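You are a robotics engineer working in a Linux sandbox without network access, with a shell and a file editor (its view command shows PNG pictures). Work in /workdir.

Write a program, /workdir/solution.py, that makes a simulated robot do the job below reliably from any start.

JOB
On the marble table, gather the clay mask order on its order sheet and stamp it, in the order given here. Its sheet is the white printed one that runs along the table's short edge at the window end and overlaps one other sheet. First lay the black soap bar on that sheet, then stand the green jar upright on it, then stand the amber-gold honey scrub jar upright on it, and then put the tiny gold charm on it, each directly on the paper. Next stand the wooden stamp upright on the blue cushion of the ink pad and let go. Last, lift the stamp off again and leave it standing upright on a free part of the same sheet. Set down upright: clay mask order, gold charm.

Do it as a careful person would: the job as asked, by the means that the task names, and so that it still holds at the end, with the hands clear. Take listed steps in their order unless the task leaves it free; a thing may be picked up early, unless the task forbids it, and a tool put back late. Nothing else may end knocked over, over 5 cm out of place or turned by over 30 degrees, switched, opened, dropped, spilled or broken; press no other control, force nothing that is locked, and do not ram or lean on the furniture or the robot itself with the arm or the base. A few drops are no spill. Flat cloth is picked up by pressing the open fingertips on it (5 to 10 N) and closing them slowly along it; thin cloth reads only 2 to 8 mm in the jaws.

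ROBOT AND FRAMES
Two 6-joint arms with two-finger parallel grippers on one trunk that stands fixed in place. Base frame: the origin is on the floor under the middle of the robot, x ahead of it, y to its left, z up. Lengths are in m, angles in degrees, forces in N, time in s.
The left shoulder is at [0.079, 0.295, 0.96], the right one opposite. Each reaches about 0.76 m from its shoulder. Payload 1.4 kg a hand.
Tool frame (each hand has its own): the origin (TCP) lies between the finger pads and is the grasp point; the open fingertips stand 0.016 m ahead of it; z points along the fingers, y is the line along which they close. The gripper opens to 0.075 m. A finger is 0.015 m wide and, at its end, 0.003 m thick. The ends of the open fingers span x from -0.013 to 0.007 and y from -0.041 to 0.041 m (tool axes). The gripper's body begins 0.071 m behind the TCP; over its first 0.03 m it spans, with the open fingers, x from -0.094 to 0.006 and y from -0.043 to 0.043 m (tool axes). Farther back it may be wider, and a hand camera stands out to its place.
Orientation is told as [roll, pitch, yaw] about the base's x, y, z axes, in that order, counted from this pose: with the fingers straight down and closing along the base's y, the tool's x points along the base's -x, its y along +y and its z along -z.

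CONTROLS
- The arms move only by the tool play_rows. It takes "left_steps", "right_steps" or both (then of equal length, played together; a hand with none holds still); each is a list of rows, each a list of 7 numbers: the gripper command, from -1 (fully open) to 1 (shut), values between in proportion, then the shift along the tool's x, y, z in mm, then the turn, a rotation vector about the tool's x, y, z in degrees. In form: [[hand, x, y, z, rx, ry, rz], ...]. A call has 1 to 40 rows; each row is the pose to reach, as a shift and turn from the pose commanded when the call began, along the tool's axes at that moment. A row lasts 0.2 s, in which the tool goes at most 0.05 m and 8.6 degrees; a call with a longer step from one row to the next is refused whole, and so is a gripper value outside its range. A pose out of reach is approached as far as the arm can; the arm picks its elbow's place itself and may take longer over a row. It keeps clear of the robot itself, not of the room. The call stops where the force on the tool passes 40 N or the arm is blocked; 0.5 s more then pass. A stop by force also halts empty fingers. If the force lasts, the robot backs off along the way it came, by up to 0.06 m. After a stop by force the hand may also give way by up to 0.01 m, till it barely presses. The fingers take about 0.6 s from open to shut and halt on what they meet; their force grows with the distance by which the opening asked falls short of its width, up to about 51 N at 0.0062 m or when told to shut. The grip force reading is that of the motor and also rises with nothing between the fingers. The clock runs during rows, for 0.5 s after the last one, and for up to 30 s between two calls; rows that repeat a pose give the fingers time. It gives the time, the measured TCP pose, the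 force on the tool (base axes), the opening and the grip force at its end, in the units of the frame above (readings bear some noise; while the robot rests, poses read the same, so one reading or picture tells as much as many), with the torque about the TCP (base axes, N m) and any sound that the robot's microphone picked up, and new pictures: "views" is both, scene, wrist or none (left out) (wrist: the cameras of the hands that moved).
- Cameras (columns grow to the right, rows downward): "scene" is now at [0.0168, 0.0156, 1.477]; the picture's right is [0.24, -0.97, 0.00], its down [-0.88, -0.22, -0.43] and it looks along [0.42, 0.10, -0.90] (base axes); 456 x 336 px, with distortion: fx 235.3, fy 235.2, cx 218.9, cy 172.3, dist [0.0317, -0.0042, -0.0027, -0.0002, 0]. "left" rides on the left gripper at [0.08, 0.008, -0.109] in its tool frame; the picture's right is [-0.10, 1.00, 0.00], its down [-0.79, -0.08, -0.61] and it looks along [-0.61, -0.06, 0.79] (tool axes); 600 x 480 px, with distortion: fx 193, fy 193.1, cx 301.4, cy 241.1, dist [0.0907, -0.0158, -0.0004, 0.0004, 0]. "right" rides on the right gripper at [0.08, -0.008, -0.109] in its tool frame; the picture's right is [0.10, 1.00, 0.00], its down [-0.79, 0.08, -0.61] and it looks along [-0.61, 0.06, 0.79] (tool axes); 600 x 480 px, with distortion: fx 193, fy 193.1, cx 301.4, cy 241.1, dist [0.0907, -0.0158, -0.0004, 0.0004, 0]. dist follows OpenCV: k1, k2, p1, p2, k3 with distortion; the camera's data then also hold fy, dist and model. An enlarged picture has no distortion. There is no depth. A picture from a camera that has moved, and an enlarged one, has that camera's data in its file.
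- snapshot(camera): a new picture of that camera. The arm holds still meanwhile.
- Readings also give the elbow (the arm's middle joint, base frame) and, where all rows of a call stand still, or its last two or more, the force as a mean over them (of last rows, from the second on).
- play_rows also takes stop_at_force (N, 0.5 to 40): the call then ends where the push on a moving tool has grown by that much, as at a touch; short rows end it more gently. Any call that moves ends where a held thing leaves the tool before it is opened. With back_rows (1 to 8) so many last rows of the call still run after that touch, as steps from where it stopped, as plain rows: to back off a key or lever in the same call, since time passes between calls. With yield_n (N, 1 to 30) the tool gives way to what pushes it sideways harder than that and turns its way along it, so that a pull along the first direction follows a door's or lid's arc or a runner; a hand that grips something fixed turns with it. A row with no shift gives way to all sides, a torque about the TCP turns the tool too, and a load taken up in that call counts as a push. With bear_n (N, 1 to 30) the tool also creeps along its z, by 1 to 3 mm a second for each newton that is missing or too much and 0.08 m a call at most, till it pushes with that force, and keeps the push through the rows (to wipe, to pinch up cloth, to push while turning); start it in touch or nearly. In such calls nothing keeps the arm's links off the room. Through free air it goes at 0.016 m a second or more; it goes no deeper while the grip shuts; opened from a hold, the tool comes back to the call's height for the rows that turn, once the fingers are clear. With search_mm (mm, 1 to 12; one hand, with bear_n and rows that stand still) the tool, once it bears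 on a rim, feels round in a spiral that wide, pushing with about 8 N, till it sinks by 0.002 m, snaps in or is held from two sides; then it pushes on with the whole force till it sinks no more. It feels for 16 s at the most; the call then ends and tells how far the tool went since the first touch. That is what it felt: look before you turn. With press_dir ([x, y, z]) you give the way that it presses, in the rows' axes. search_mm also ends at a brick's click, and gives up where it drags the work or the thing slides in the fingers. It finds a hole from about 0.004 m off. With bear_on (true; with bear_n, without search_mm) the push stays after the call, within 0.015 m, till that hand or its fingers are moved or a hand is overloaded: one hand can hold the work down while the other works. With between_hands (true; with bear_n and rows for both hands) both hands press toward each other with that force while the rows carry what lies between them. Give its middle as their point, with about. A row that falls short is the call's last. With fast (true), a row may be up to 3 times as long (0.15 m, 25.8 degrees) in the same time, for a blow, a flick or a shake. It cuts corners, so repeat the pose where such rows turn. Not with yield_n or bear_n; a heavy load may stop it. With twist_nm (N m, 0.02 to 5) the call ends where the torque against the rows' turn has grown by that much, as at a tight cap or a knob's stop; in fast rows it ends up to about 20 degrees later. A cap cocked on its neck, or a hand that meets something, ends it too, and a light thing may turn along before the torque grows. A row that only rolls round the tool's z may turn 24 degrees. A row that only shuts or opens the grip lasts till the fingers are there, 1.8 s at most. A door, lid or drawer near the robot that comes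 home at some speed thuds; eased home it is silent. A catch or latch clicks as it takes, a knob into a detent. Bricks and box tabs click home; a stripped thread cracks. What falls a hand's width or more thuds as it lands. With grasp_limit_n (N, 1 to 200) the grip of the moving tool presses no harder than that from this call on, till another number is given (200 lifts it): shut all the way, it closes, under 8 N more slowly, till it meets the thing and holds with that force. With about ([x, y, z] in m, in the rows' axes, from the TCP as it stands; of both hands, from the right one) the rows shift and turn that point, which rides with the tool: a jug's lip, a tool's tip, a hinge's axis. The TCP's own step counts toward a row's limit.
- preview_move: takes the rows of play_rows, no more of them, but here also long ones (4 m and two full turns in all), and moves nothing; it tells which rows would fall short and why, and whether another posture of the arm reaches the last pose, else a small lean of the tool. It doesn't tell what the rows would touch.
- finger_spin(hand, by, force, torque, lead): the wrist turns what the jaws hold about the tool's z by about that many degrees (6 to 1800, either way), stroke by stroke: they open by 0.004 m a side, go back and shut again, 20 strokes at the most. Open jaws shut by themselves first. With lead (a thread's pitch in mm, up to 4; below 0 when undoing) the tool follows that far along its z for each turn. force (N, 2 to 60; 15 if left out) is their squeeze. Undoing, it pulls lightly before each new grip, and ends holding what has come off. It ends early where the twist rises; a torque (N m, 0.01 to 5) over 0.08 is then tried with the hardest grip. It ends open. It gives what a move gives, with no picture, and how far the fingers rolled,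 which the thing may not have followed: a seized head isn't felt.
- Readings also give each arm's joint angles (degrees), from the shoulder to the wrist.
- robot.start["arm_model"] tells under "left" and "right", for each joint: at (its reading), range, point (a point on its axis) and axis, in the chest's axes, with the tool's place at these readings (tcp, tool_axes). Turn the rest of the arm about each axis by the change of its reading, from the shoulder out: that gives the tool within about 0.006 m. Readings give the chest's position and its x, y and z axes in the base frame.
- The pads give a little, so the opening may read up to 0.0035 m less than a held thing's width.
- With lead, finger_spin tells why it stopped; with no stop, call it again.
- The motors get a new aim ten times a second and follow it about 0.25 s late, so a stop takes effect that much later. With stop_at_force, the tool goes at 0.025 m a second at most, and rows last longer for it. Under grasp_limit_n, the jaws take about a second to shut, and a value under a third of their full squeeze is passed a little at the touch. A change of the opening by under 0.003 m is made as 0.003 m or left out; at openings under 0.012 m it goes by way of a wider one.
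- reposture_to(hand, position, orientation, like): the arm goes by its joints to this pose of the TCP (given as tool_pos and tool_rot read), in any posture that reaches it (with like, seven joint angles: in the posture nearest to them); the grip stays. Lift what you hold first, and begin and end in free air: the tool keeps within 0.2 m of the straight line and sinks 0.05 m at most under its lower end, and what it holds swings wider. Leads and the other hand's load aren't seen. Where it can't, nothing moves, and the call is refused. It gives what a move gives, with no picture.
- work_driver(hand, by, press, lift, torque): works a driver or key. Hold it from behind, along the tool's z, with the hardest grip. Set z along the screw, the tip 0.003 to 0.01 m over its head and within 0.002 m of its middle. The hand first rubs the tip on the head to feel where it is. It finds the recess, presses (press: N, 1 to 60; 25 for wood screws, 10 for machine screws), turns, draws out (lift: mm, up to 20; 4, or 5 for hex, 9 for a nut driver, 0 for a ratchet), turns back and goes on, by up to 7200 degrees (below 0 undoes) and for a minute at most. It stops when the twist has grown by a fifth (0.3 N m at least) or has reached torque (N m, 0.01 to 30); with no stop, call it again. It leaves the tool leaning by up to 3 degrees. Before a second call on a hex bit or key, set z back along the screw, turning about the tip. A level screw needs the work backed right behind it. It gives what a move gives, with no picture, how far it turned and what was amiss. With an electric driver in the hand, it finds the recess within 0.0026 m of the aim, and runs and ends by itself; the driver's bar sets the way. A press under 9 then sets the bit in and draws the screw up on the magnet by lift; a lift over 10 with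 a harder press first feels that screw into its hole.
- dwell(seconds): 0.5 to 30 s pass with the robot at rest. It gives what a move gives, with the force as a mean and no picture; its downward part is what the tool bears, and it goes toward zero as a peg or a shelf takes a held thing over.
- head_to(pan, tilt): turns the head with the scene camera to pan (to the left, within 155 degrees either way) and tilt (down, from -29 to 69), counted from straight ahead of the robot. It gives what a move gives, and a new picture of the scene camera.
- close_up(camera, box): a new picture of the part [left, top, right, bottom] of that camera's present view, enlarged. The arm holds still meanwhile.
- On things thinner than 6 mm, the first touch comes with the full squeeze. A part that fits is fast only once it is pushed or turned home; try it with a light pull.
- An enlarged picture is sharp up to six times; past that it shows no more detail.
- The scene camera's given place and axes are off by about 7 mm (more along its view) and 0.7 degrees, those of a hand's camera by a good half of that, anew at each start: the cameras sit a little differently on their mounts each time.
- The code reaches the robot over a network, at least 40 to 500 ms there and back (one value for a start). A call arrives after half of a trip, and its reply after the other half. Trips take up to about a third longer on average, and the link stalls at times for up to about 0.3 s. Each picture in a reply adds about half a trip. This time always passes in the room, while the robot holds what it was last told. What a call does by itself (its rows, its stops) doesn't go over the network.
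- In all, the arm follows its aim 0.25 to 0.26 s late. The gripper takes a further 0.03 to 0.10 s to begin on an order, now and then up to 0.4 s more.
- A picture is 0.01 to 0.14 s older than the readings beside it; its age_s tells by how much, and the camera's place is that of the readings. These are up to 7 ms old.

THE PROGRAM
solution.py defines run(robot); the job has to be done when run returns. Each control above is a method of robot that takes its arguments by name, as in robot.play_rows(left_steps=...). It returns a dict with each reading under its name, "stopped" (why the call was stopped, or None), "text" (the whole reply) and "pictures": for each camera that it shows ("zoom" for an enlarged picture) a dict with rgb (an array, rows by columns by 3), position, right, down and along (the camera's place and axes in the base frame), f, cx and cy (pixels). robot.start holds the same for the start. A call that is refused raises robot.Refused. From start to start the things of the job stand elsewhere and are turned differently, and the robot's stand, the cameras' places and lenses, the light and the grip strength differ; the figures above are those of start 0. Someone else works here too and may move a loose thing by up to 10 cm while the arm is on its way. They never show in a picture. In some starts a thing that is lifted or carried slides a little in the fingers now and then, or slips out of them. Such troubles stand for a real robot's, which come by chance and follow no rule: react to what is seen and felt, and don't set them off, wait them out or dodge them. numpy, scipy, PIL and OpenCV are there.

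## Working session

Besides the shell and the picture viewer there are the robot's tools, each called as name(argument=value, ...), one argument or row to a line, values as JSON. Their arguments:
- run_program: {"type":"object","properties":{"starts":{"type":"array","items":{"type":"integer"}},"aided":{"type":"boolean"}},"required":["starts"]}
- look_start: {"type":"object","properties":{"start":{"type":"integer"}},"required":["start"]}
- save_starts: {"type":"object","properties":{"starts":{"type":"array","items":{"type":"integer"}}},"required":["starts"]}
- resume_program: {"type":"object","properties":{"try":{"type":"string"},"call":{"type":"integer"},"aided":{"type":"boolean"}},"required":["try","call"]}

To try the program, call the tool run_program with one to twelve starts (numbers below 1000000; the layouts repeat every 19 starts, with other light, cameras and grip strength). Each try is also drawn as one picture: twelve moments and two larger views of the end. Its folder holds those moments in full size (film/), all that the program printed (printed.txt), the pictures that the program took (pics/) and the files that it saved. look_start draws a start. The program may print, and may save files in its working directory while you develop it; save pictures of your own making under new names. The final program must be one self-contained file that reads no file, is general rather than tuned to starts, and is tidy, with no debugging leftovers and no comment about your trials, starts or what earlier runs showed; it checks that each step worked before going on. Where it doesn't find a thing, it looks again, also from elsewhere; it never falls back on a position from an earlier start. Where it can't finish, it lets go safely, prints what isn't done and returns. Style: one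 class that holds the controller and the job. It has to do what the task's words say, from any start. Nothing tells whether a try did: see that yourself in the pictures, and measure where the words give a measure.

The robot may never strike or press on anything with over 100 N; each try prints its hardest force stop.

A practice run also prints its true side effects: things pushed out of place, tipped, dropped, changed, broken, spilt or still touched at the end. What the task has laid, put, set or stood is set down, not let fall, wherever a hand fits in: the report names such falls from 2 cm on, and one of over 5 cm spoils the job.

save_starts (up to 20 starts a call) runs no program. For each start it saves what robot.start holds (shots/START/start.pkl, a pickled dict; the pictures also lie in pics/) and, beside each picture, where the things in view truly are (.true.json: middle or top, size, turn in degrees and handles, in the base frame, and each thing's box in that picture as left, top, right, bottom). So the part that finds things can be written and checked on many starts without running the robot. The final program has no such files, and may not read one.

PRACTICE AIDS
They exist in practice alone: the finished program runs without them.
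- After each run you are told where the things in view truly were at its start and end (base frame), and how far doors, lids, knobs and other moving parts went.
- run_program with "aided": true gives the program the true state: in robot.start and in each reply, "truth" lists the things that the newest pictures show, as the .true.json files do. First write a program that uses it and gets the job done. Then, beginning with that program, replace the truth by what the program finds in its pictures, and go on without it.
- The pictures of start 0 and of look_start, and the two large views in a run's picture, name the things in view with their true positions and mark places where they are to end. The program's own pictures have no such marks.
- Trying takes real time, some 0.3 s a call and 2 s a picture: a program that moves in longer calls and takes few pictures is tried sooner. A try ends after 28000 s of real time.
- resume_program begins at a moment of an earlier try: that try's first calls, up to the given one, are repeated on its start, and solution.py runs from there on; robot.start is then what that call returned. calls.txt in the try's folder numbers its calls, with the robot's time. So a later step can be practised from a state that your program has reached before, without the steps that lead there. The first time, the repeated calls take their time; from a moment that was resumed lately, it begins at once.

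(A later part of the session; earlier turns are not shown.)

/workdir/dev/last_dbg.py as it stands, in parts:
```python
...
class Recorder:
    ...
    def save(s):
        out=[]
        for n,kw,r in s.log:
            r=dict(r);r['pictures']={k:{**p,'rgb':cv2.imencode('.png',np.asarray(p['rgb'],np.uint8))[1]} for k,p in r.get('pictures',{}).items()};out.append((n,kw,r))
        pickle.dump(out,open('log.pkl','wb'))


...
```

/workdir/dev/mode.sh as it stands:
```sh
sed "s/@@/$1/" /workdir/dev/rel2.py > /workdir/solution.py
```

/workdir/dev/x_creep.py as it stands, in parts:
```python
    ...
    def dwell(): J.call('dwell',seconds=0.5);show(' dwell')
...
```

run_program(
  starts=[237,238,239,240,241,242,243,244,245,246,247,248],
  aided=false,
)

```text
start 237: the program ran to its end; ended at 380 s after 204 calls; force stops 0; side effects: none; picture: runs/079_start237/film.png
truly, at the start (base frame, m): soap bar middle [0.656, -0.205, 0.772], turned 170.0 degrees; clay mask order sheet middle [0.563, 0.092, 0.76], its own corners [[0.536, 0.272, 0.76], [0.385, 0.126, 0.76], [0.591, -0.088, 0.76], [0.742, 0.058, 0.76]], 100% lying open; clay mask jar middle [0.46, -0.021, 0.784], turned -135.0 degrees; scrub jar middle [0.396, 0.043, 0.786], turned -135.0 degrees; small gold charm middle [0.555, -0.09, 0.769], turned 61.0 degrees; rubber stamp middle [0.367, 0.306, 0.798], turned 80.0 degrees; ink pad top [0.319, 0.156, 0.774], turned 57.0 degrees; ink pad middle [0.289, 0.176, 0.768], turned 57.0 degrees; jar lid middle [0.396, 0.043, 0.809], turned -135.0 degrees; jar lid middle [0.456, 0.407, 0.807], turned -120.0 degrees; cream jar middle [0.456, 0.407, 0.785], turned -120.0 degrees; jar lid middle [0.46, -0.021, 0.805], turned -135.0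 degrees; placemat middle [0.691, 0.399, 0.762], its own corners [[0.608, 0.622, 0.762], [0.544, 0.395, 0.762], [0.62, 0.173, 0.763], [0.817, 0.394, 0.762]], 100% lying open; bath salts order sheet middle [0.715, 0.16, 0.76], its own corners [[0.68, -0.018, 0.76], [0.894, 0.188, 0.76], [0.749, 0.339, 0.76], [0.535, 0.133, 0.76]], 100% lying open
truly, at the end (base frame, m): soap bar middle [0.571, 0.019, 0.772], turned -133.0 degrees; clay mask order sheet middle [0.564, 0.092, 0.76], its own corners [[0.536, 0.272, 0.76], [0.385, 0.126, 0.76], [0.592, -0.087, 0.76], [0.743, 0.059, 0.76]], 100% lying open; clay mask jar middle [0.512, 0.077, 0.785], turned -109.0 degrees; scrub jar middle [0.528, 0.196, 0.787], turned -112.0 degrees; small gold charm middle [0.427, 0.126, 0.77], turned 71.0 degrees; rubber stamp middle [0.468, 0.118, 0.799], turned 57.0 degrees; ink pad top [0.319, 0.156, 0.774], turned 56.0 degrees; jar lid middle [0.456, 0.407, 0.807], turned -120.0 degrees; cream jar middle [0.456, 0.407, 0.785], turned -120.0 degrees; ink pad middle [0.289, 0.176, 0.768], turned 56.0 degrees

start 238: the program ran to its end; ended at 363 s after 196 calls; force stops 0; side effects: none; picture: runs/079_start238/film.png
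truly, at the start (base frame, m): soap bar middle [0.676, -0.276, 0.772], turned -176.0 degrees; clay mask order sheet middle [0.563, 0.021, 0.76], its own corners [[0.536, 0.201, 0.76], [0.385, 0.055, 0.76], [0.591, -0.159, 0.76], [0.742, -0.013, 0.76]], 100% lying open; clay mask jar middle [0.46, -0.092, 0.784], turned -135.0 degrees; scrub jar middle [0.396, -0.028, 0.786], turned -135.0 degrees; small gold charm middle [0.571, -0.224, 0.769], turned -38.0 degrees; rubber stamp middle [0.46, 0.199, 0.798], turned -129.0 degrees; ink pad top [0.268, 0.114, 0.774], turned -98.0 degrees; ink pad middle [0.304, 0.109, 0.768], turned -98.0 degrees; jar lid middle [0.396, -0.028, 0.809], turned -135.0 degrees; jar lid middle [0.456, 0.336, 0.807], turned -120.0 degrees; jar lid middle [0.46, -0.092, 0.805], turned -135.0 degrees; cream jar middle [0.456, 0.336, 0.785], turned -120.0 degrees; bath salts order sheet middle [0.715, 0.09, 0.76], its own corners [[0.68, -0.089, 0.76], [0.894, 0.117, 0.76], [0.749, 0.268, 0.76], [0.535, 0.062, 0.76]], 100% lying open
truly, at the end (base frame, m): soap bar middle [0.591, -0.072, 0.772], turned 142.0 degrees; clay mask order sheet middle [0.565, 0.025, 0.76], its own corners [[0.544, 0.206, 0.76], [0.388, 0.066, 0.76], [0.585, -0.155, 0.76], [0.742, -0.016, 0.76]], 100% lying open; clay mask jar middle [0.527, -0.007, 0.785], turned -119.0 degrees; scrub jar middle [0.534, 0.13, 0.787], turned -116.0 degrees; small gold charm middle [0.438, 0.057, 0.77], turned -6.0 degrees; rubber stamp middle [0.481, 0.066, 0.799], turned -77.0 degrees; ink pad top [0.268, 0.114, 0.774], turned -98.0 degrees; jar lid middle [0.456, 0.336, 0.807], turned -120.0 degrees; cream jar middle [0.456, 0.336, 0.785], turned -120.0 degrees

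start 239: the program ran to its end; ended at 358 s after 193 calls; force stops 0; side effects: none; picture: runs/079_start239/film.png
truly, at the start (base frame, m): soap bar middle [0.536, -0.241, 0.772], turned 91.0 degrees; clay mask order sheet middle [0.663, 0.016, 0.76], its own corners [[0.771, 0.163, 0.76], [0.561, 0.167, 0.76], [0.555, -0.13, 0.76], [0.765, -0.134, 0.76]], 100% lying open; clay mask jar middle [0.51, 0.01, 0.784], turned 180.0 degrees; scrub jar middle [0.51, 0.1, 0.786], turned 180.0 degrees; small gold charm middle [0.538, -0.113, 0.769], turned 99.0 degrees; rubber stamp middle [0.661, 0.266, 0.798], turned -63.0 degrees; ink pad top [0.502, 0.305, 0.774], turned -76.0 degrees; jar lid middle [0.51, 0.1, 0.809], turned -180.0 degrees; jar lid middle [0.51, 0.01, 0.805], turned 180.0 degrees; ink pad middle [0.537, 0.314, 0.768], turned -76.0 degrees
truly, at the end (base frame, m): soap bar middle [0.613, -0.065, 0.772], turned 74.0 degrees; clay mask order sheet middle [0.663, 0.017, 0.76], its own corners [[0.771, 0.163, 0.76], [0.561, 0.167, 0.76], [0.556, -0.13, 0.76], [0.766, -0.134, 0.76]], 100% lying open; clay mask jar middle [0.624, 0.033, 0.785], turned -176.0 degrees; scrub jar middle [0.702, 0.112, 0.787], turned 162.0 degrees; small gold charm middle [0.591, 0.079, 0.77], turned 85.0 degrees; rubber stamp middle [0.621, 0.112, 0.799], turned -60.0 degrees; ink pad top [0.502, 0.304, 0.774], turned -75.0 degrees; ink pad middle [0.537, 0.314, 0.768], turned -75.0 degrees

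start 240: the program ran to its end; ended at 411 s after 193 calls; force stops 0; side effects: none; picture: runs/079_start240/film.png
truly, at the start (base frame, m): soap bar middle [0.712, -0.252, 0.772], turned 60.0 degrees; clay mask order sheet middle [0.599, 0.056, 0.76], its own corners [[0.571, 0.236, 0.76], [0.42, 0.09, 0.76], [0.626, -0.123, 0.76], [0.777, 0.022, 0.76]], 100% lying open; clay mask jar middle [0.495, -0.057, 0.784], turned -135.0 degrees; scrub jar middle [0.431, 0.007, 0.786], turned -135.0 degrees; rubber stamp middle [0.448, 0.255, 0.798], turned -92.0 degrees; ink pad top [0.349, 0.146, 0.774], turned -135.0 degrees; ink pad middle [0.374, 0.12, 0.768], turned -135.0 degrees; jar lid middle [0.431, 0.007, 0.809], turned -135.0 degrees; jar lid middle [0.495, -0.057, 0.805], turned -135.0 degrees; jar lid middle [0.491, 0.371, 0.807], turned -120.0 degrees; cream jar middle [0.491, 0.371, 0.785], turned -120.0 degrees
truly, at the end (base frame, m): soap bar middle [0.627, -0.041, 0.772], turned 50.0 degrees; clay mask order sheet middle [0.599, 0.056, 0.76], its own corners [[0.571, 0.236, 0.76], [0.42, 0.09, 0.76], [0.626, -0.123, 0.76], [0.777, 0.022, 0.76]], 100% lying open; clay mask jar middle [0.506, 0.083, 0.785], turned -139.0 degrees; scrub jar middle [0.565, 0.16, 0.787], turned -113.0 degrees; small gold charm middle [0.553, -0.017, 0.77], turned 118.0 degrees; rubber stamp middle [0.546, 0.041, 0.799], turned -143.0 degrees; ink pad top [0.349, 0.145, 0.774], turned -135.0 degrees; jar lid middle [0.491, 0.371, 0.807], turned -120.0 degrees; cream jar middle [0.491, 0.371, 0.785], turned -120.0 degrees

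start 241: the program ran to its end; ended at 362 s after 193 calls; force stops 0; side effects: none; picture: runs/079_start241/film.png
truly, at the start (base frame, m): soap bar middle [0.638, -0.256, 0.772], turned -93.0 degrees; clay mask order sheet middle [0.563, 0.021, 0.76], its own corners [[0.536, 0.201, 0.76], [0.385, 0.055, 0.76], [0.591, -0.159, 0.76], [0.742, -0.013, 0.76]], 100% lying open; clay mask jar middle [0.46, -0.092, 0.784], turned -135.0 degrees; scrub jar middle [0.396, -0.028, 0.786], turned -135.0 degrees; small gold charm middle [0.542, -0.151, 0.769], turned 60.0 degrees; rubber stamp middle [0.432, 0.158, 0.798], turned -120.0 degrees; ink pad top [0.32, 0.086, 0.774], turned 50.0 degrees; ink pad middle [0.292, 0.109, 0.768], turned 50.0 degrees; jar lid middle [0.396, -0.028, 0.809], turned -135.0 degrees; jar lid middle [0.46, -0.092, 0.805], turned -135.0 degrees; jar lid middle [0.456, 0.336, 0.807], turned -120.0 degrees; cream jar middle [0.456, 0.336, 0.785], turned -120.0 degrees
truly, at the end (base frame, m): soap bar middle [0.585, -0.072, 0.772], turned -134.0 degrees; clay mask order sheet middle [0.564, 0.021, 0.76], its own corners [[0.537, 0.201, 0.76], [0.386, 0.056, 0.76], [0.592, -0.158, 0.76], [0.743, -0.013, 0.76]], 100% lying open; clay mask jar middle [0.528, -0.012, 0.785], turned -131.0 degrees; scrub jar middle [0.523, 0.117, 0.787], turned -116.0 degrees; small gold charm middle [0.437, 0.048, 0.77], turned 76.0 degrees; rubber stamp middle [0.48, 0.042, 0.799], turned -110.0 degrees; ink pad top [0.32, 0.086, 0.774], turned 50.0 degrees; jar lid middle [0.456, 0.336, 0.807], turned -120.0 degrees; cream jar middle [0.456, 0.336, 0.785], turned -120.0 degrees

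start 242: the program ran to its end; ended at 495 s after 226 calls; force stops 0; side effects: none; picture: runs/079_start242/film.png
truly, at the start (base frame, m): soap bar middle [0.69, -0.312, 0.772], turned 134.0 degrees; clay mask order sheet middle [0.599, -0.014, 0.76], its own corners [[0.571, 0.165, 0.76], [0.42, 0.02, 0.76], [0.626, -0.194, 0.76], [0.777, -0.048, 0.76]], 100% lying open; clay mask jar middle [0.495, -0.127, 0.784], turned -135.0 degrees; scrub jar middle [0.431, -0.064, 0.786], turned -135.0 degrees; rubber stamp middle [0.416, 0.25, 0.798], turned 125.0 degrees; ink pad top [0.244, 0.153, 0.774], turned -105.0 degrees; ink pad middle [0.279, 0.144, 0.768], turned -105.0 degrees; jar lid middle [0.431, -0.064, 0.809], turned -135.0 degrees; jar lid middle [0.495, -0.127, 0.805], turned -135.0 degrees; jar lid middle [0.491, 0.301, 0.807], turned -120.0 degrees; cream jar middle [0.491, 0.301, 0.785], turned -120.0 degrees
truly, at the end (base frame, m): soap bar middle [0.565, -0.051, 0.772], turned 142.0 degrees; clay mask order sheet middle [0.597, -0.016, 0.76], its own corners [[0.565, 0.163, 0.76], [0.418, 0.013, 0.76], [0.63, -0.195, 0.76], [0.777, -0.045, 0.76]], 100% lying open; clay mask jar middle [0.555, 0.077, 0.785], turned -133.0 degrees; scrub jar middle [0.494, 0.016, 0.787], turned -142.0 degrees; small gold charm middle [0.631, -0.151, 0.77], turned 86.0 degrees; rubber stamp middle [0.623, -0.114, 0.799], turned 40.0 degrees; ink pad top [0.244, 0.153, 0.774], turned -105.0 degrees; jar lid middle [0.491, 0.301, 0.807], turned -120.0 degrees; cream jar middle [0.491, 0.301, 0.785], turned -120.0 degrees; ink pad middle [0.279, 0.144, 0.768], turned -105.0 degrees
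Setback: the charm is not where it was.

start 243: the program ran to its end; ended at 666 s after 348 calls; force stops 0; side effects: soap bar tipped; picture: runs/079_start243/film.png
truly, at the start (base frame, m): soap bar middle [0.692, -0.232, 0.772], turned -114.0 degrees; clay mask order sheet middle [0.634, 0.021, 0.76], its own corners [[0.607, 0.201, 0.76], [0.455, 0.055, 0.76], [0.662, -0.159, 0.76], [0.813, -0.013, 0.76]], 100% lying open; clay mask jar middle [0.53, -0.092, 0.784], turned -135.0 degrees; scrub jar middle [0.467, -0.028, 0.786], turned -135.0 degrees; rubber stamp middle [0.448, 0.248, 0.798], turned -1.0 degrees; ink pad top [0.343, 0.102, 0.774], turned -9.0 degrees; ink pad middle [0.349, 0.138, 0.768], turned -9.0 degrees; jar lid middle [0.467, -0.028, 0.809], turned -135.0 degrees; jar lid middle [0.527, 0.336, 0.807], turned -120.0 degrees; jar lid middle [0.53, -0.092, 0.805], turned -135.0 degrees; cream jar middle [0.527, 0.336, 0.785], turned -120.0 degrees
truly, at the end (base frame, m): soap bar middle [0.668, -0.078, 0.772], turned 45.0 degrees; clay mask order sheet middle [0.635, 0.019, 0.76], its own corners [[0.602, 0.197, 0.76], [0.456, 0.047, 0.76], [0.668, -0.16, 0.76], [0.815, -0.01, 0.76]], 100% lying open; clay mask jar middle [0.604, -0.018, 0.785], turned -148.0 degrees; scrub jar middle [0.606, 0.129, 0.787], turned -116.0 degrees; small gold charm middle [0.524, 0.025, 0.77], turned 23.0 degrees; rubber stamp middle [0.547, 0.071, 0.799], turned -10.0 degrees; ink pad top [0.343, 0.102, 0.774], turned -9.0 degrees; jar lid middle [0.527, 0.336, 0.807], turned -120.0 degrees; cream jar middle [0.527, 0.336, 0.785], turned -120.0 degrees
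Setback: the soap is not where it was.
Setback: the fingers shut to 0 mm on the soap.
Setback: the fingers shut to 0 mm on the charm.

start 244: the program ran to its end; ended at 382 s after 195 calls; force stops 0; side effects: none; picture: runs/079_start244/film.png
truly, at the start (base frame, m): soap bar middle [0.66, -0.23, 0.772], turned -27.0 degrees; clay mask order sheet middle [0.599, 0.056, 0.76], its own corners [[0.571, 0.236, 0.76], [0.42, 0.09, 0.76], [0.626, -0.123, 0.76], [0.777, 0.022, 0.76]], 100% lying open; clay mask jar middle [0.495, -0.056, 0.784], turned -135.0 degrees; scrub jar middle [0.431, 0.007, 0.786], turned -135.0 degrees; rubber stamp middle [0.438, 0.149, 0.798], turned -132.0 degrees; ink pad top [0.343, 0.278, 0.774], turned -177.0 degrees; ink pad middle [0.345, 0.242, 0.768], turned -177.0 degrees; jar lid middle [0.431, 0.007, 0.809], turned -135.0 degrees; jar lid middle [0.495, -0.056, 0.805], turned -135.0 degrees; jar lid middle [0.491, 0.371, 0.807], turned -120.0 degrees; cream jar middle [0.491, 0.371, 0.785], turned -120.0 degrees
truly, at the end (base frame, m): soap bar middle [0.623, -0.035, 0.772], turned 46.0 degrees; clay mask order sheet middle [0.598, 0.056, 0.76], its own corners [[0.572, 0.236, 0.76], [0.42, 0.091, 0.76], [0.625, -0.124, 0.76], [0.777, 0.021, 0.76]], 100% lying open; clay mask jar middle [0.564, 0.024, 0.785], turned -117.0 degrees; scrub jar middle [0.565, 0.158, 0.787], turned -113.0 degrees; small gold charm middle [0.504, 0.053, 0.77], turned 44.0 degrees; rubber stamp middle [0.505, 0.1, 0.799], turned -170.0 degrees; ink pad top [0.343, 0.278, 0.774], turned -177.0 degrees; jar lid middle [0.491, 0.371, 0.807], turned -120.0 degrees; ink pad middle [0.345, 0.242, 0.768], turned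 -177.0 degrees; cream jar middle [0.491, 0.371, 0.785], turned -120.0 degrees

start 245: the program ran to its end; ended at 415 s after 198 calls; force stops 0; side effects: none; picture: runs/079_start245/film.png
truly, at the start (base frame, m): soap bar middle [0.671, -0.217, 0.772], turned 64.0 degrees; clay mask order sheet middle [0.563, 0.092, 0.76], its own corners [[0.536, 0.272, 0.76], [0.385, 0.126, 0.76], [0.591, -0.088, 0.76], [0.742, 0.058, 0.76]], 100% lying open; clay mask jar middle [0.46, -0.021, 0.784], turned -135.0 degrees; scrub jar middle [0.396, 0.043, 0.786], turned -135.0 degrees; small gold charm middle [0.525, -0.097, 0.769], turned 46.0 degrees; rubber stamp middle [0.403, 0.303, 0.798], turned -22.0 degrees; ink pad top [0.283, 0.21, 0.774], turned -46.0 degrees; jar lid middle [0.396, 0.043, 0.809], turned -135.0 degrees; ink pad middle [0.309, 0.235, 0.768], turned -46.0 degrees; jar lid middle [0.46, -0.021, 0.805], turned -135.0 degrees; jar lid middle [0.456, 0.407, 0.807], turned -120.0 degrees; cream jar middle [0.456, 0.407, 0.785], turned -120.0 degrees
truly, at the end (base frame, m): soap bar middle [0.598, -0.008, 0.772], turned 50.0 degrees; clay mask order sheet middle [0.563, 0.092, 0.76], its own corners [[0.539, 0.272, 0.76], [0.385, 0.129, 0.76], [0.587, -0.089, 0.76], [0.741, 0.054, 0.76]], 100% lying open; clay mask jar middle [0.544, 0.042, 0.785], turned -128.0 degrees; scrub jar middle [0.505, 0.171, 0.787], turned -121.0 degrees; small gold charm middle [0.431, 0.134, 0.77], turned 61.0 degrees; rubber stamp middle [0.475, 0.095, 0.799], turned -54.0 degrees; ink pad top [0.283, 0.21, 0.774], turned -46.0 degrees; jar lid middle [0.456, 0.407, 0.807], turned -120.0 degrees; cream jar middle [0.456, 0.407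, 0.785], turned -120.0 degrees; ink pad middle [0.309, 0.235, 0.768], turned -46.0 degrees

start 246: the program ran to its end; ended at 382 s after 193 calls; force stops 0; side effects: none; picture: runs/079_start246/film.png
truly, at the start (base frame, m): soap bar middle [0.528, -0.204, 0.772], turned -104.0 degrees; clay mask order sheet middle [0.663, 0.016, 0.76], its own corners [[0.771, 0.163, 0.76], [0.561, 0.167, 0.76], [0.555, -0.13, 0.76], [0.765, -0.134, 0.76]], 100% lying open; clay mask jar middle [0.51, 0.01, 0.784], turned 180.0 degrees; scrub jar middle [0.51, 0.1, 0.786], turned 180.0 degrees; small gold charm middle [0.546, -0.103, 0.769], turned -133.0 degrees; rubber stamp middle [0.661, 0.315, 0.798], turned 21.0 degrees; ink pad top [0.5, 0.292, 0.774], turned -89.0 degrees; jar lid middle [0.51, 0.1, 0.809], turned 180.0 degrees; ink pad middle [0.536, 0.293, 0.768], turned -89.0 degrees; jar lid middle [0.51, 0.01, 0.805], turned 180.0 degrees
truly, at the end (base frame, m): soap bar middle [0.614, -0.055, 0.772], turned -115.0 degrees; clay mask order sheet middle [0.665, 0.016, 0.76], its own corners [[0.77, 0.164, 0.76], [0.56, 0.164, 0.76], [0.561, -0.133, 0.76], [0.771, -0.133, 0.76]], 100% lying open; clay mask jar middle [0.616, 0.114, 0.785], turned -162.0 degrees; scrub jar middle [0.69, 0.114, 0.787], turned 180.0 degrees; small gold charm middle [0.579, 0.025, 0.77], turned -140.0 degrees; rubber stamp middle [0.63, 0.039, 0.799], turned 84.0 degrees; ink pad top [0.5, 0.292, 0.774], turned -89.0 degrees; ink pad middle [0.536, 0.293, 0.768], turned -89.0 degrees

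start 247: the program ran to its end; ended at 483 s after 257 calls; force stops 0; side effects: none; picture: runs/079_start247/film.png
truly, at the start (base frame, m): soap bar middle [0.608, -0.16, 0.772], turned -173.0 degrees; clay mask order sheet middle [0.563, 0.092, 0.76], its own corners [[0.536, 0.271, 0.76], [0.385, 0.126, 0.76], [0.591, -0.088, 0.76], [0.742, 0.058, 0.76]], 100% lying open; clay mask jar middle [0.46, -0.021, 0.784], turned -135.0 degrees; scrub jar middle [0.396, 0.042, 0.786], turned -135.0 degrees; rubber stamp middle [0.45, 0.252, 0.798], turned -35.0 degrees; ink pad top [0.347, 0.137, 0.774], turned 53.0 degrees; ink pad middle [0.318, 0.158, 0.768], turned 53.0 degrees; jar lid middle [0.396, 0.042, 0.809], turned -135.0 degrees; jar lid middle [0.46, -0.021, 0.805], turned -135.0 degrees; jar lid middle [0.456, 0.407, 0.807], turned -120.0 degrees; cream jar middle [0.456, 0.407, 0.785], turned -120.0 degrees
truly, at the end (base frame, m): soap bar middle [0.597, -0.006, 0.772], turned -132.0 degrees; clay mask order sheet middle [0.564, 0.093, 0.76], its own corners [[0.533, 0.272, 0.76], [0.384, 0.124, 0.76], [0.594, -0.086, 0.76], [0.743, 0.062, 0.76]], 100% lying open; clay mask jar middle [0.54, 0.051, 0.785], turned -127.0 degrees; scrub jar middle [0.529, 0.196, 0.787], turned -121.0 degrees; small gold charm middle [0.459, 0.124, 0.77], turned -165.0 degrees; rubber stamp middle [0.496, 0.095, 0.799], turned -126.0 degrees; ink pad top [0.347, 0.137, 0.774], turned 53.0 degrees; jar lid middle [0.456, 0.407, 0.807], turned -120.0 degrees; cream jar middle [0.456, 0.407, 0.785], turned -120.0 degrees; ink pad middle [0.318, 0.158, 0.768], turned 53.0 degrees
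Setback: the fingers don't get round the charm.

start 248: the program ran to its end; ended at 349 s after 193 calls; force stops 0; side effects: none; picture: runs/079_start248/film.png
truly, at the start (base frame, m): soap bar middle [0.74, -0.298, 0.772], turned -162.0 degrees; clay mask order sheet middle [0.634, 0.021, 0.76], its own corners [[0.607, 0.201, 0.76], [0.455, 0.055, 0.76], [0.662, -0.159, 0.76], [0.813, -0.013, 0.76]], 100% lying open; clay mask jar middle [0.53, -0.092, 0.784], turned -135.0 degrees; scrub jar middle [0.467, -0.028, 0.786], turned -135.0 degrees; rubber stamp middle [0.494, 0.236, 0.798], turned 134.0 degrees; ink pad top [0.351, 0.147, 0.774], turned -87.0 degrees; ink pad middle [0.387, 0.149, 0.768], turned -87.0 degrees; jar lid middle [0.467, -0.028, 0.809], turned -135.0 degrees; jar lid middle [0.53, -0.092, 0.805], turned -135.0 degrees; jar lid middle [0.527, 0.336, 0.807], turned -120.0 degrees; cream jar middle [0.527, 0.336, 0.785], turned -120.0 degrees
truly, at the end (base frame, m): soap bar middle [0.655, -0.072, 0.772], turned -140.0 degrees; clay mask order sheet middle [0.634, 0.021, 0.76], its own corners [[0.607, 0.201, 0.76], [0.455, 0.055, 0.76], [0.661, -0.159, 0.76], [0.813, -0.013, 0.76]], 100% lying open; clay mask jar middle [0.603, -0.014, 0.785], turned -145.0 degrees; scrub jar middle [0.592, 0.116, 0.787], turned -119.0 degrees; small gold charm middle [0.497, 0.06, 0.77], turned 156.0 degrees; rubber stamp middle [0.538, 0.05, 0.799], turned 85.0 degrees; ink pad top [0.351, 0.147, 0.774], turned -87.0 degrees; jar lid middle [0.527, 0.336, 0.807], turned -120.0 degrees; cream jar middle [0.527, 0.336, 0.785], turned -120.0 degrees; ink pad middle [0.387, 0.149, 0.768], turned -87.0 degrees
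```

View /workdir/runs/079_start243/film.png

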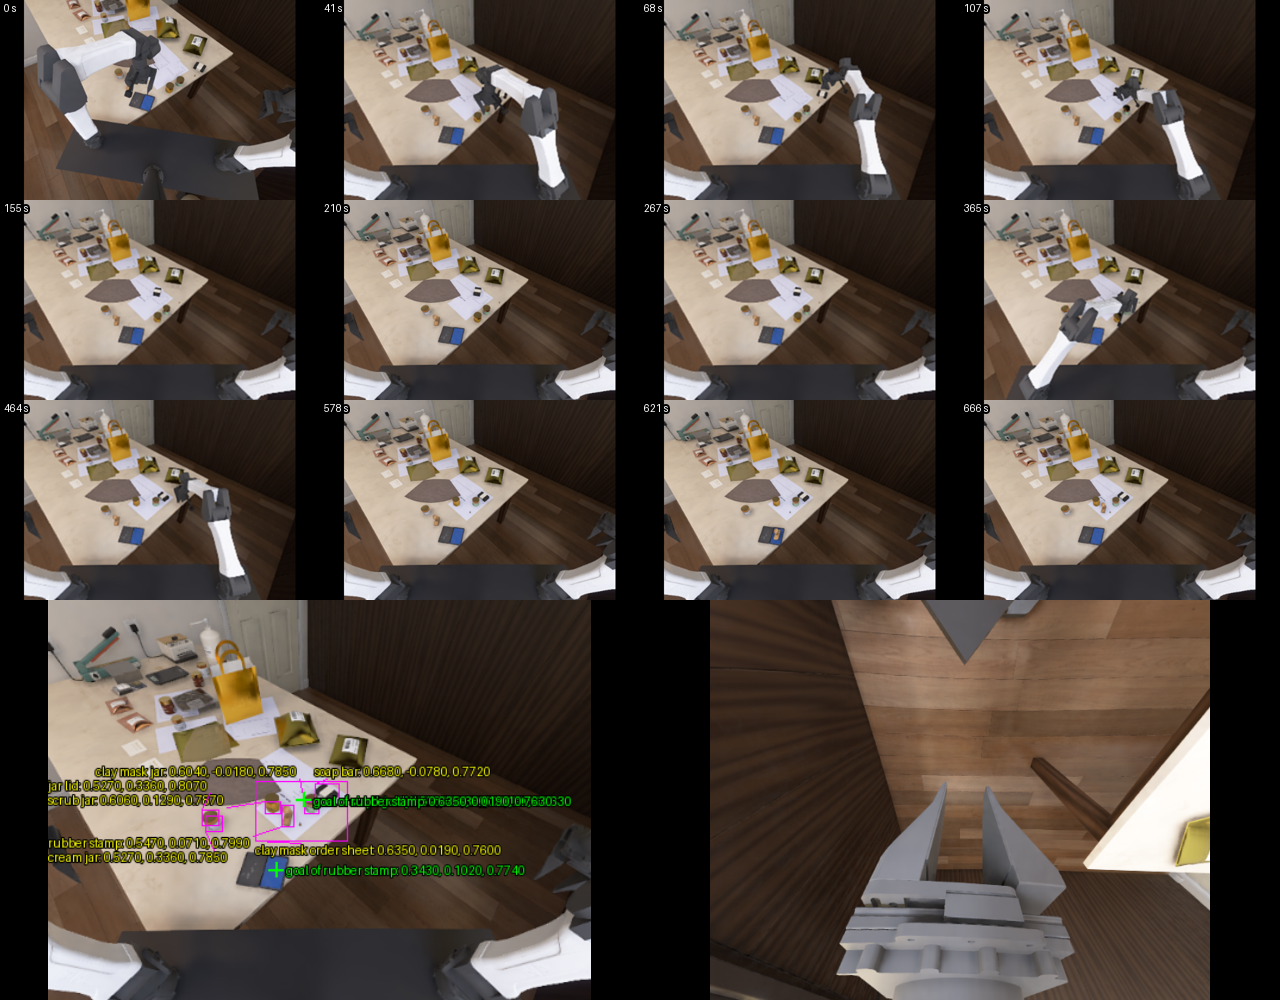

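```bash
cd /workdir; cp solution.py dev/solution_v079.py; ls runs/079_start243 runs/079_start243/film; ls runs/079_start243/pics | head -80 | tr '\n' ' '; sed -n 1,140p runs/079_start243/calls.txt | cut -c1-110
```

```text
runs/079_start243:
calls.txt
film
film.png
pics
printed.txt
solution.py

runs/079_start243/film:
00_0s.png
01_41s.png
02_68s.png
03_107s.png
04_155s.png
05_210s.png
06_267s.png
07_365s.png
08_464s.png
09_578s.png
10_621s.png
11_666s.png
000_left.json 000_left.png 000_right.json 000_right.png 000_scene.json 000_scene.png 006_scene.json 006_scene.png 007_zoom.json 007_zoom.png 008_zoom.json 008_zoom.png 009_zoom.json 009_zoom.png 010_zoom.json 010_zoom.png 013_left.json 013_left.png 015_left.json 015_left.png 018_left.json 018_left.png 023_right.json 023_right.png 025_right.json 025_right.png 028_right.json 028_right.png 031_scene.json 031_scene.png 032_zoom.json 032_zoom.png 033_zoom.json 033_zoom.png 034_zoom.json 034_zoom.png 035_zoom.json 035_zoom.png 038_right.json 038_right.png 040_right.json 040_right.png 046_right.json 046_right.png 051_right.json 051_right.png 070_scene.json 070_scene.png 071_zoom.json 071_zoom.png 072_zoom.json 072_zoom.png 073_zoom.json 073_zoom.png 074_zoom.json 074_zoom.png 077_right.json 077_right.png 082_left.json 082_left.png 086_scene.json 086_scene.png 087_zoom.json 087_zoom.png 088_zoom.json 088_zoom.png 089_zoom.json 089_zoom.png 090_zoom.json 090_zoom.png 093_right.json 093_right.png 097_left.json 097_left.png 099_left.json 099_left.png 102_left.json 102_left.png 112_scene.json 112_scene.png 1 4.6 s play_rows
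2 5.4 s reposture_to
3 8.4 s play_rows
4 9.2 s reposture_to
5 10.4 s head_to
6 10.7 s close_up
7 10.8 s close_up
8 11.0 s close_up
9 11.1 s close_up
10 21.4 s play_rows
11 21.4 s snapshot
12 23.9 s play_rows
13 23.9 s snapshot
14 27.7 s play_rows
15 27.8 s snapshot
16 35.3 s play_rows
17 40.7 s play_rows
18 40.8 s snapshot
19 43.2 s play_rows
20 43.3 s snapshot
21 46.9 s play_rows
22 47.0 s snapshot
23 54.0 s play_rows
24 54.0 s snapshot
25 54.2 s close_up
26 54.3 s close_up
27 54.4 s close_up
28 54.6 s close_up
29 67.6 s play_rows
30 67.6 s snapshot
31 70.7 s play_rows
32 70.8 s snapshot
33 72.7 s play_rows
34 73.9 s play_rows
35 75.1 s play_rows
36 76.3 s play_rows
37 76.4 s snapshot
38 78.8 s play_rows
39 80.2 s play_rows
40 83.4 s play_rows
41 83.4 s snapshot
42 85.1 s play_rows
43 86.5 s play_rows
44 88.1 s play_rows
45 89.8 s play_rows
46 91.2 s play_rows
47 101.8 s dwell
48 103.2 s play_rows
49 104.4 s play_rows
50 105.8 s play_rows
51 107.3 s play_rows
52 108.6 s play_rows
53 111.4 s play_rows
54 118.6 s play_rows
55 118.7 s snapshot
56 118.9 s close_up
57 119.0 s close_up
58 119.1 s close_up
59 119.2 s close_up
60 128.5 s play_rows
61 128.6 s snapshot
62 135.3 s play_rows
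63 146.1 s play_rows
64 146.2 s snapshot
65 147.6 s play_rows
66 155.4 s play_rows
67 155.5 s snapshot
68 155.6 s close_up
69 155.8 s close_up
70 155.9 s close_up
71 156.0 s close_up
72 165.4 s play_rows
73 165.5 s snapshot
74 172.3 s play_rows
75 182.7 s play_rows
76 182.8 s snapshot
77 185.8 s play_rows
78 185.9 s snapshot
79 187.7 s play_rows
80 189.1 s play_rows
81 189.2 s snapshot
82 194.2 s play_rows
83 195.4 s play_rows
84 196.6 s play_rows
85 198.0 s play_rows
86 199.6 s play_rows
87 202.4 s play_rows
88 210.2 s play_rows
89 210.3 s snapshot
90 210.4 s close_up
91 210.5 s close_up
92 210.6 s close_up
93 210.8 s close_up
94 219.9 s play_rows
95 220.0 s snapshot
96 222.2 s play_rows
97 222.3 s snapshot
98 226.0 s play_rows
99 226.1 s snapshot
100 228.9 s play_rows
101 228.9 s snapshot
102 232.4 s play_rows
103 232.4 s snapshot
104 239.4 s play_rows
105 244.4 s play_rows
106 244.4 s snapshot
107 247.9 s play_rows
108 248.0 s snapshot
109 252.4 s play_rows
110 257.4 s play_rows
111 257.4 s snapshot
112 260.5 s play_rows
113 260.6 s snapshot
114 266.9 s play_rows
115 272.3 s play_rows
116 272.4 s snapshot
117 276.1 s play_rows
118 276.2 s snapshot
119 280.7 s play_rows
120 280.8 s snapshot
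121 284.7 s play_rows
122 292.8 s play_rows
123 292.9 s snapshot
124 296.4 s play_rows
125 296.4 s snapshot
126 298.2 s play_rows
127 299.4 s play_rows
128 300.6 s play_rows
129 301.8 s play_rows
130 301.9 s snapshot
131 304.4 s play_rows
132 306.4 s play_rows
133 309.6 s play_rows
134 309.7 s snapshot
135 312.0 s play_rows
136 313.4 s play_rows
137 315.0 s play_rows
138 316.6 s play_rows
139 317.8 s play_rows
140 319.1 s play_rows
```

```bash
cd /workdir; python3 - <<'EOF'
from PIL import Image
import glob
fs=['040_right','046_right','051_right','071_zoom','072_zoom','077_right']
ims=[Image.open(f'runs/079_start243/pics/{f}.png').convert('RGB').resize((600,480)) for f in fs]
W=Image.new('RGB',(1800,960))
for i,im in enumerate(ims): W.paste(im,((i%3)*600,(i//3)*480))
W.save('v/m243.png')
EOF
cat dev/exp13.py; cat dev/sum10.py; cat dev/rel2.py
```

```text
VARIANTS=list('PQ');N=14;GRIPS['soap'].floor=0.010
class Exp(MaskOrder):
    T={}
    def call(s,c,**k):
        r=super().call(c,**k)
        for t in r.get('truth',[]): s.T[t['name']]=t
        return r
    def soap(s):
        t=s.T['soap bar'];return np.array(t['centre']),min(t['tilt'],180-t['tilt']),t['tilt']
    def tips(s,arm):
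        t=s.tool(arm);h=hand_balls(0.055);return 1000*height_of(placed(h[h[:,3]==0],t.pos,t.rot))
    def relieve(s,arm):
        arm.target=s.read_joints(arm.side);arm.sense=np.zeros(6);arm.bias=np.zeros(6);s.drive(arm,[arm.target]*3)
    def release(s,v,arm,pos,rot):
        W=arm.side+'_opening'
        sh=lambda:np.array(s.T['clay mask order sheet']['own_corners']);sh0=sh()
        s.touch_down(arm,pos,rot)
        aim=tool_pose(arm.side,arm.target,arm.errors);s.set_opening(arm,0.0,grasp_limit_n=1)
        z0=s.tool(arm).pos[2];depth=0.006
        if v=='P': s.press(arm,aim.pos,aim.rot,0.006);s.call('dwell',seconds=20.0)
        else:
            for depth in (0.008,0.014,0.02,0.026):
                s.press(arm,aim.pos,aim.rot,depth);s.call('dwell',seconds=1.5)
                if s.tool(arm).pos[2]<z0-0.003: break
        sunk=(z0-s.tool(arm).pos[2])*1000
        a=s.soap();tip=s.tips(arm);w=s.reading[W]
        s.set_opening(arm,w+0.003);b=s.soap();gap=s.reading[W]-0.055
        s.let_go(arm);c=s.soap()
        d1,d2=np.linalg.norm(b[0]-a[0])*1000,np.linalg.norm(c[0]-a[0])*1000
        s.rows.append((v,a[0][2]*1000-772,a[1],tip,gap*1000,d1,b[1],d2,abs(c[2]-a[2]),np.degrees(np.arccos(-rot[2,2])),1000*np.linalg.norm(sh()-sh0,axis=1).max(),sunk,depth*1000,len(s.rows)))
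        return d2<6 and c[1]<3
    def work(s):
        s.rows=[];s.clear_hands();s.map_things(s.find_workplace())
        for arm in s.arms: s.calibrate(arm)
        rng=np.random.default_rng();n=0;fails=0;k0=rng.integers(2)
        while n<N and fails<3 and s.soap()[1]<30:
            try:
                s.survey();way=s.plan(STEPS[:1],USUAL_GRIPS) or s.plan(STEPS[:1],AWKWARD_GRIPS)
                if way is None: break
                arm=next(a for a in s.arms if a.side==way.side)
                s.approach(arm,'soap',way,True);s.grasp(arm,'soap',way);s.carry(arm,way.pos,way.rot);s.look(arm)
                held=arm.held;pos=to_world(s.sheets[0],to_local(s.sheets[0],way.place))-way.rot@held.pos;rot=way.rot;off=None
                for k in range(15):
                    v=VARIANTS[(n+k0)%len(VARIANTS)];n+=1
                    if off is None: off=(s.tool(arm).pos-s.soap()[0])[:2]
                    arm.held=None;arm.clear_opening=0.075
                    if not s.release(v,arm,pos,turn(rng.normal(0,0.012,3))@rot) or n>=N: break
                    at=np.append(s.soap()[0][:2]+off,way.pos[2]+rng.uniform(-0.001,0.001))
                    s.home_in(arm,at+0.012*UP,rot,play=0.012);s.look(arm);s.descend(arm,at,rot,[0.002,0.002])
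                    if s.set_opening(arm,0.0,grasp_limit_n=25)<0.05: s.let_go(arm);break
                    t=s.tool(arm);pos=np.append(pos[:2],t.pos[2]);s.line_to(arm,pos+0.02*UP,rot)
                s.things['soap']=carried(s.tool(arm),held);s.things['soap'].pos[2]=TABLE_Z;s.things['soap'].rot=turn_about(2,yaw_of(s.things['soap'].rot))
                if arm.opening==0: s.touch_down(arm,pos,rot)
            except SETBACKS as e: print('!',str(e)[-90:]);fails+=1
            arm.held=None;s.clear_hands()
def run(robot):
    J=Exp(robot)
    try: J.work()
    except Exception as e: print(repr(e)[:200])
    import pickle;pickle.dump(J.rows,open('rows.pkl','wb'));print(len(J.rows))
import glob,pickle,sys,numpy as np
rows=[(f.split('/')[-2][-3:],)+r for p in sys.argv[1:] for f in sorted(glob.glob(f'/workdir/runs/{p}*/rows.pkl')) for r in pickle.load(open(f,'rb'))]
for v in sorted({r[1] for r in rows}):
    R=[r for r in rows if r[1]==v];A=np.array([r[2:] for r in R],float)
    pop=(A[:,4]>4)|(A[:,5]>A[:,1]+4)|(A[:,6]>6);bad=(A[:,7]>30)|(A[:,6]>25)
    print(v,len(R),'pop',pop.sum(),'bad',bad.sum(),'mean z,tilt,tip,gap',A[:,:4].mean(0).round(1),'sd',A[:,:4].std(0).round(1))
    print('   ',' | '.join(f"{r[0]} z{a[0]:.0f}t{a[1]:.0f} tip{a[2]:.0f} g{a[3]:.1f} {a[4]:.0f}/{a[5]:.0f}>{a[6]:.0f}/{a[7]:.0f} h{a[8]:.0f}" for r,a,p in zip(R,A,pop|bad) if p))
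    if A.shape[1]>9: print('    sheet',np.sort(A[:,9]).round()[::-1][:8],A[:,9].mean().round(1),'nonflat',((A[:,0]>0.5)|(A[:,1]>0.5)).sum(),'t>=2',(A[:,1]>1.5).sum())
    if A.shape[1]>10: print('    sunk',np.percentile(A[:,10],[10,50,90]).round(1),'depth',np.unique(A[:,11],return_counts=True),'tip',np.percentile(A[:,2],[5,25,50,95]).round(1),'cycle of pops',A[pop|bad,12])
import numpy as np
MODE="@@"
def run(robot):
    R=dict(robot.start);side='right'
    def show(tag,r):
        R.update(r)
        t=[t for t in r.get('truth',[]) if t['name']=='soap bar']
        print(tag,[(np.round(np.array(x['centre'])*1000).tolist(),x['tilt']) for x in t],R[side+'_tool_pos'],R[side+'_force'],R[side+'_opening'],R[side+'_grip_force'])
    from scipy.spatial.transform import Rotation
    def rows(g,d=(0,0,0),n=3,**k):
        rot=Rotation.from_euler('xyz',R[side+'_tool_rot'],degrees=True).as_matrix()@np.diag([-1.,1,-1])
        s=rot.T@np.array(d,float)
        return robot.play_rows(**{side+'_steps':[[g,*(s*(i+1)/n).tolist(),0,0,0] for i in range(n)]},**k)
    show('start',robot.start);g=1.0;w=R[side+'_opening']
    for m in MODE.split():
        if m[0]=='d': show(m,robot.dwell(seconds=float(m[1:])))
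        if m[0]=='u': show(m,rows(g,(0,0,float(m[1:]))))
        if m[0]=='o': g=1-2*(w+float(m[1:])/1000)/0.075;show(m,rows(g))
        if m[0]=='g': show(m,rows(g,grasp_limit_n=float(m[1:])))
```

View /workdir/v/m243.png

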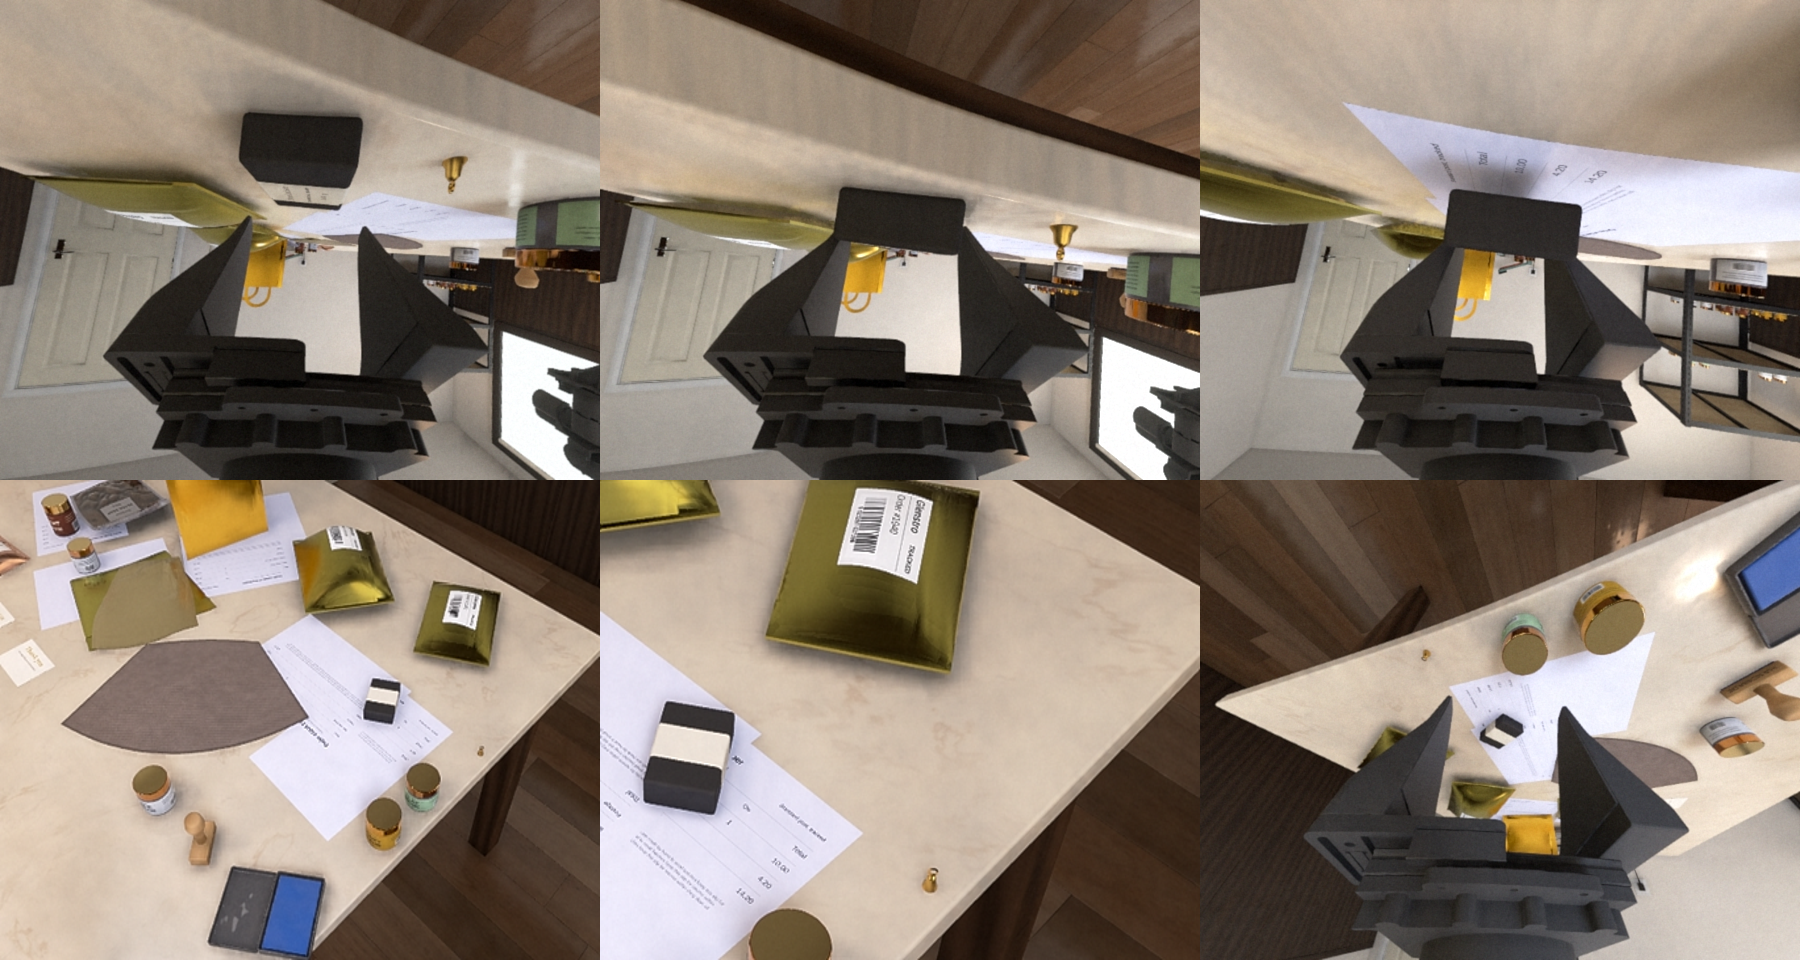

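```bash
cd /workdir; bash dev/mode.sh "d0.5 o5 d0.5 d1"
```

```text
(no output)
```

resume_program(
  try="079_start243",
  call=47,
  aided=true,
)

```text
start 243: the program ran to its end; ended at 107 s after 4 calls; force stops 0; side effects: soap bar is still touched; picture: runs/080_start243/film.png
truly, at the start (base frame, m): soap bar middle [0.692, -0.232, 0.772], turned -114.0 degrees; clay mask order sheet middle [0.634, 0.021, 0.76], its own corners [[0.607, 0.201, 0.76], [0.455, 0.055, 0.76], [0.662, -0.159, 0.76], [0.813, -0.013, 0.76]], 100% lying open; clay mask jar middle [0.53, -0.092, 0.784], turned -135.0 degrees; scrub jar middle [0.467, -0.028, 0.786], turned -135.0 degrees; rubber stamp middle [0.448, 0.248, 0.798], turned -1.0 degrees; ink pad top [0.343, 0.102, 0.774], turned -9.0 degrees; ink pad middle [0.349, 0.138, 0.768], turned -9.0 degrees; jar lid middle [0.467, -0.028, 0.809], turned -135.0 degrees; jar lid middle [0.527, 0.336, 0.807], turned -120.0 degrees; jar lid middle [0.53, -0.092, 0.805], turned -135.0 degrees; cream jar middle [0.527, 0.336, 0.785], turned -120.0 degrees
truly, at the end (base frame, m): soap bar middle [0.65, -0.073, 0.772], turned -134.0 degrees; clay mask order sheet middle [0.632, 0.023, 0.76], its own corners [[0.607, 0.203, 0.76], [0.454, 0.06, 0.76], [0.657, -0.157, 0.76], [0.81, -0.013, 0.76]], 100% lying open; clay mask jar middle [0.53, -0.092, 0.784], turned -135.0 degrees; scrub jar middle [0.467, -0.028, 0.786], turned -135.0 degrees; rubber stamp middle [0.448, 0.248, 0.798], turned -1.0 degrees; ink pad top [0.343, 0.102, 0.774], turned -9.0 degrees; jar lid middle [0.53, -0.092, 0.805], turned -135.0 degrees; jar lid middle [0.467, -0.028, 0.809], turned -135.0 degrees; bath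 salts order sheet middle [0.785, 0.09, 0.76], its own corners [[0.751, -0.089, 0.76], [0.965, 0.117, 0.76], [0.819, 0.268, 0.76], [0.605, 0.062, 0.76]], 100% lying open; packed mailer middle [0.926, -0.196, 0.782], turned -135.0 degrees; ink pad middle [0.349, 0.138, 0.768], turned -9.0 degrees; jar lid middle [0.527, 0.336, 0.807], turned -120.0 degrees; placemat middle [0.762, 0.329, 0.762], its own corners [[0.679, 0.551, 0.762], [0.615, 0.325, 0.762], [0.69, 0.102, 0.763], [0.887, 0.323, 0.762]], 100% lying open; cream jar middle [0.527, 0.336, 0.785], turned -120.0 degrees; packed mailer middle [1.074, 0.054, 0.803], turned -135.0 degrees
start [([650.0, -74.0, 773.0], 2)] [0.6554, -0.066, 0.7869] [5.3, 1.9, -3.4] 0.0556 5.6
d0.5 [([650.0, -74.0, 773.0], 2)] [0.6553, -0.0661, 0.7865] [1.6, 1.4, -0.9] 0.0556 5.7
o5 [([649.0, -73.0, 772.0], 0)] [0.6555, -0.066, 0.7869] [0.6, -0.6, -1.1] 0.0606 0.1
d0.5 [([649.0, -73.0, 772.0], 0)] [0.6556, -0.0659, 0.787] [0.6, 0.1, -1.2] 0.0606 0.2
d1 [([650.0, -73.0, 772.0], 0)] [0.6556, -0.0659, 0.7871] [-0.3, 0.3, -1.3] 0.0606 0.3
```

```bash
cd /workdir; cat > solution.py <<'EOF'
import numpy as np
def run(robot):
    r=robot.start
    def show(r):
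        print([(np.round(np.array(x['centre'])*1000).tolist(),x['tilt']) for x in r.get('truth',[]) if x['name']=='soap bar'],r['right_tool_pos'],r['right_opening'],r['right_force'],r['text'][-200:] if 'text' in r else '')
    show(r);show(robot.dwell(seconds=1))
EOF
```

```text
(no output)
```

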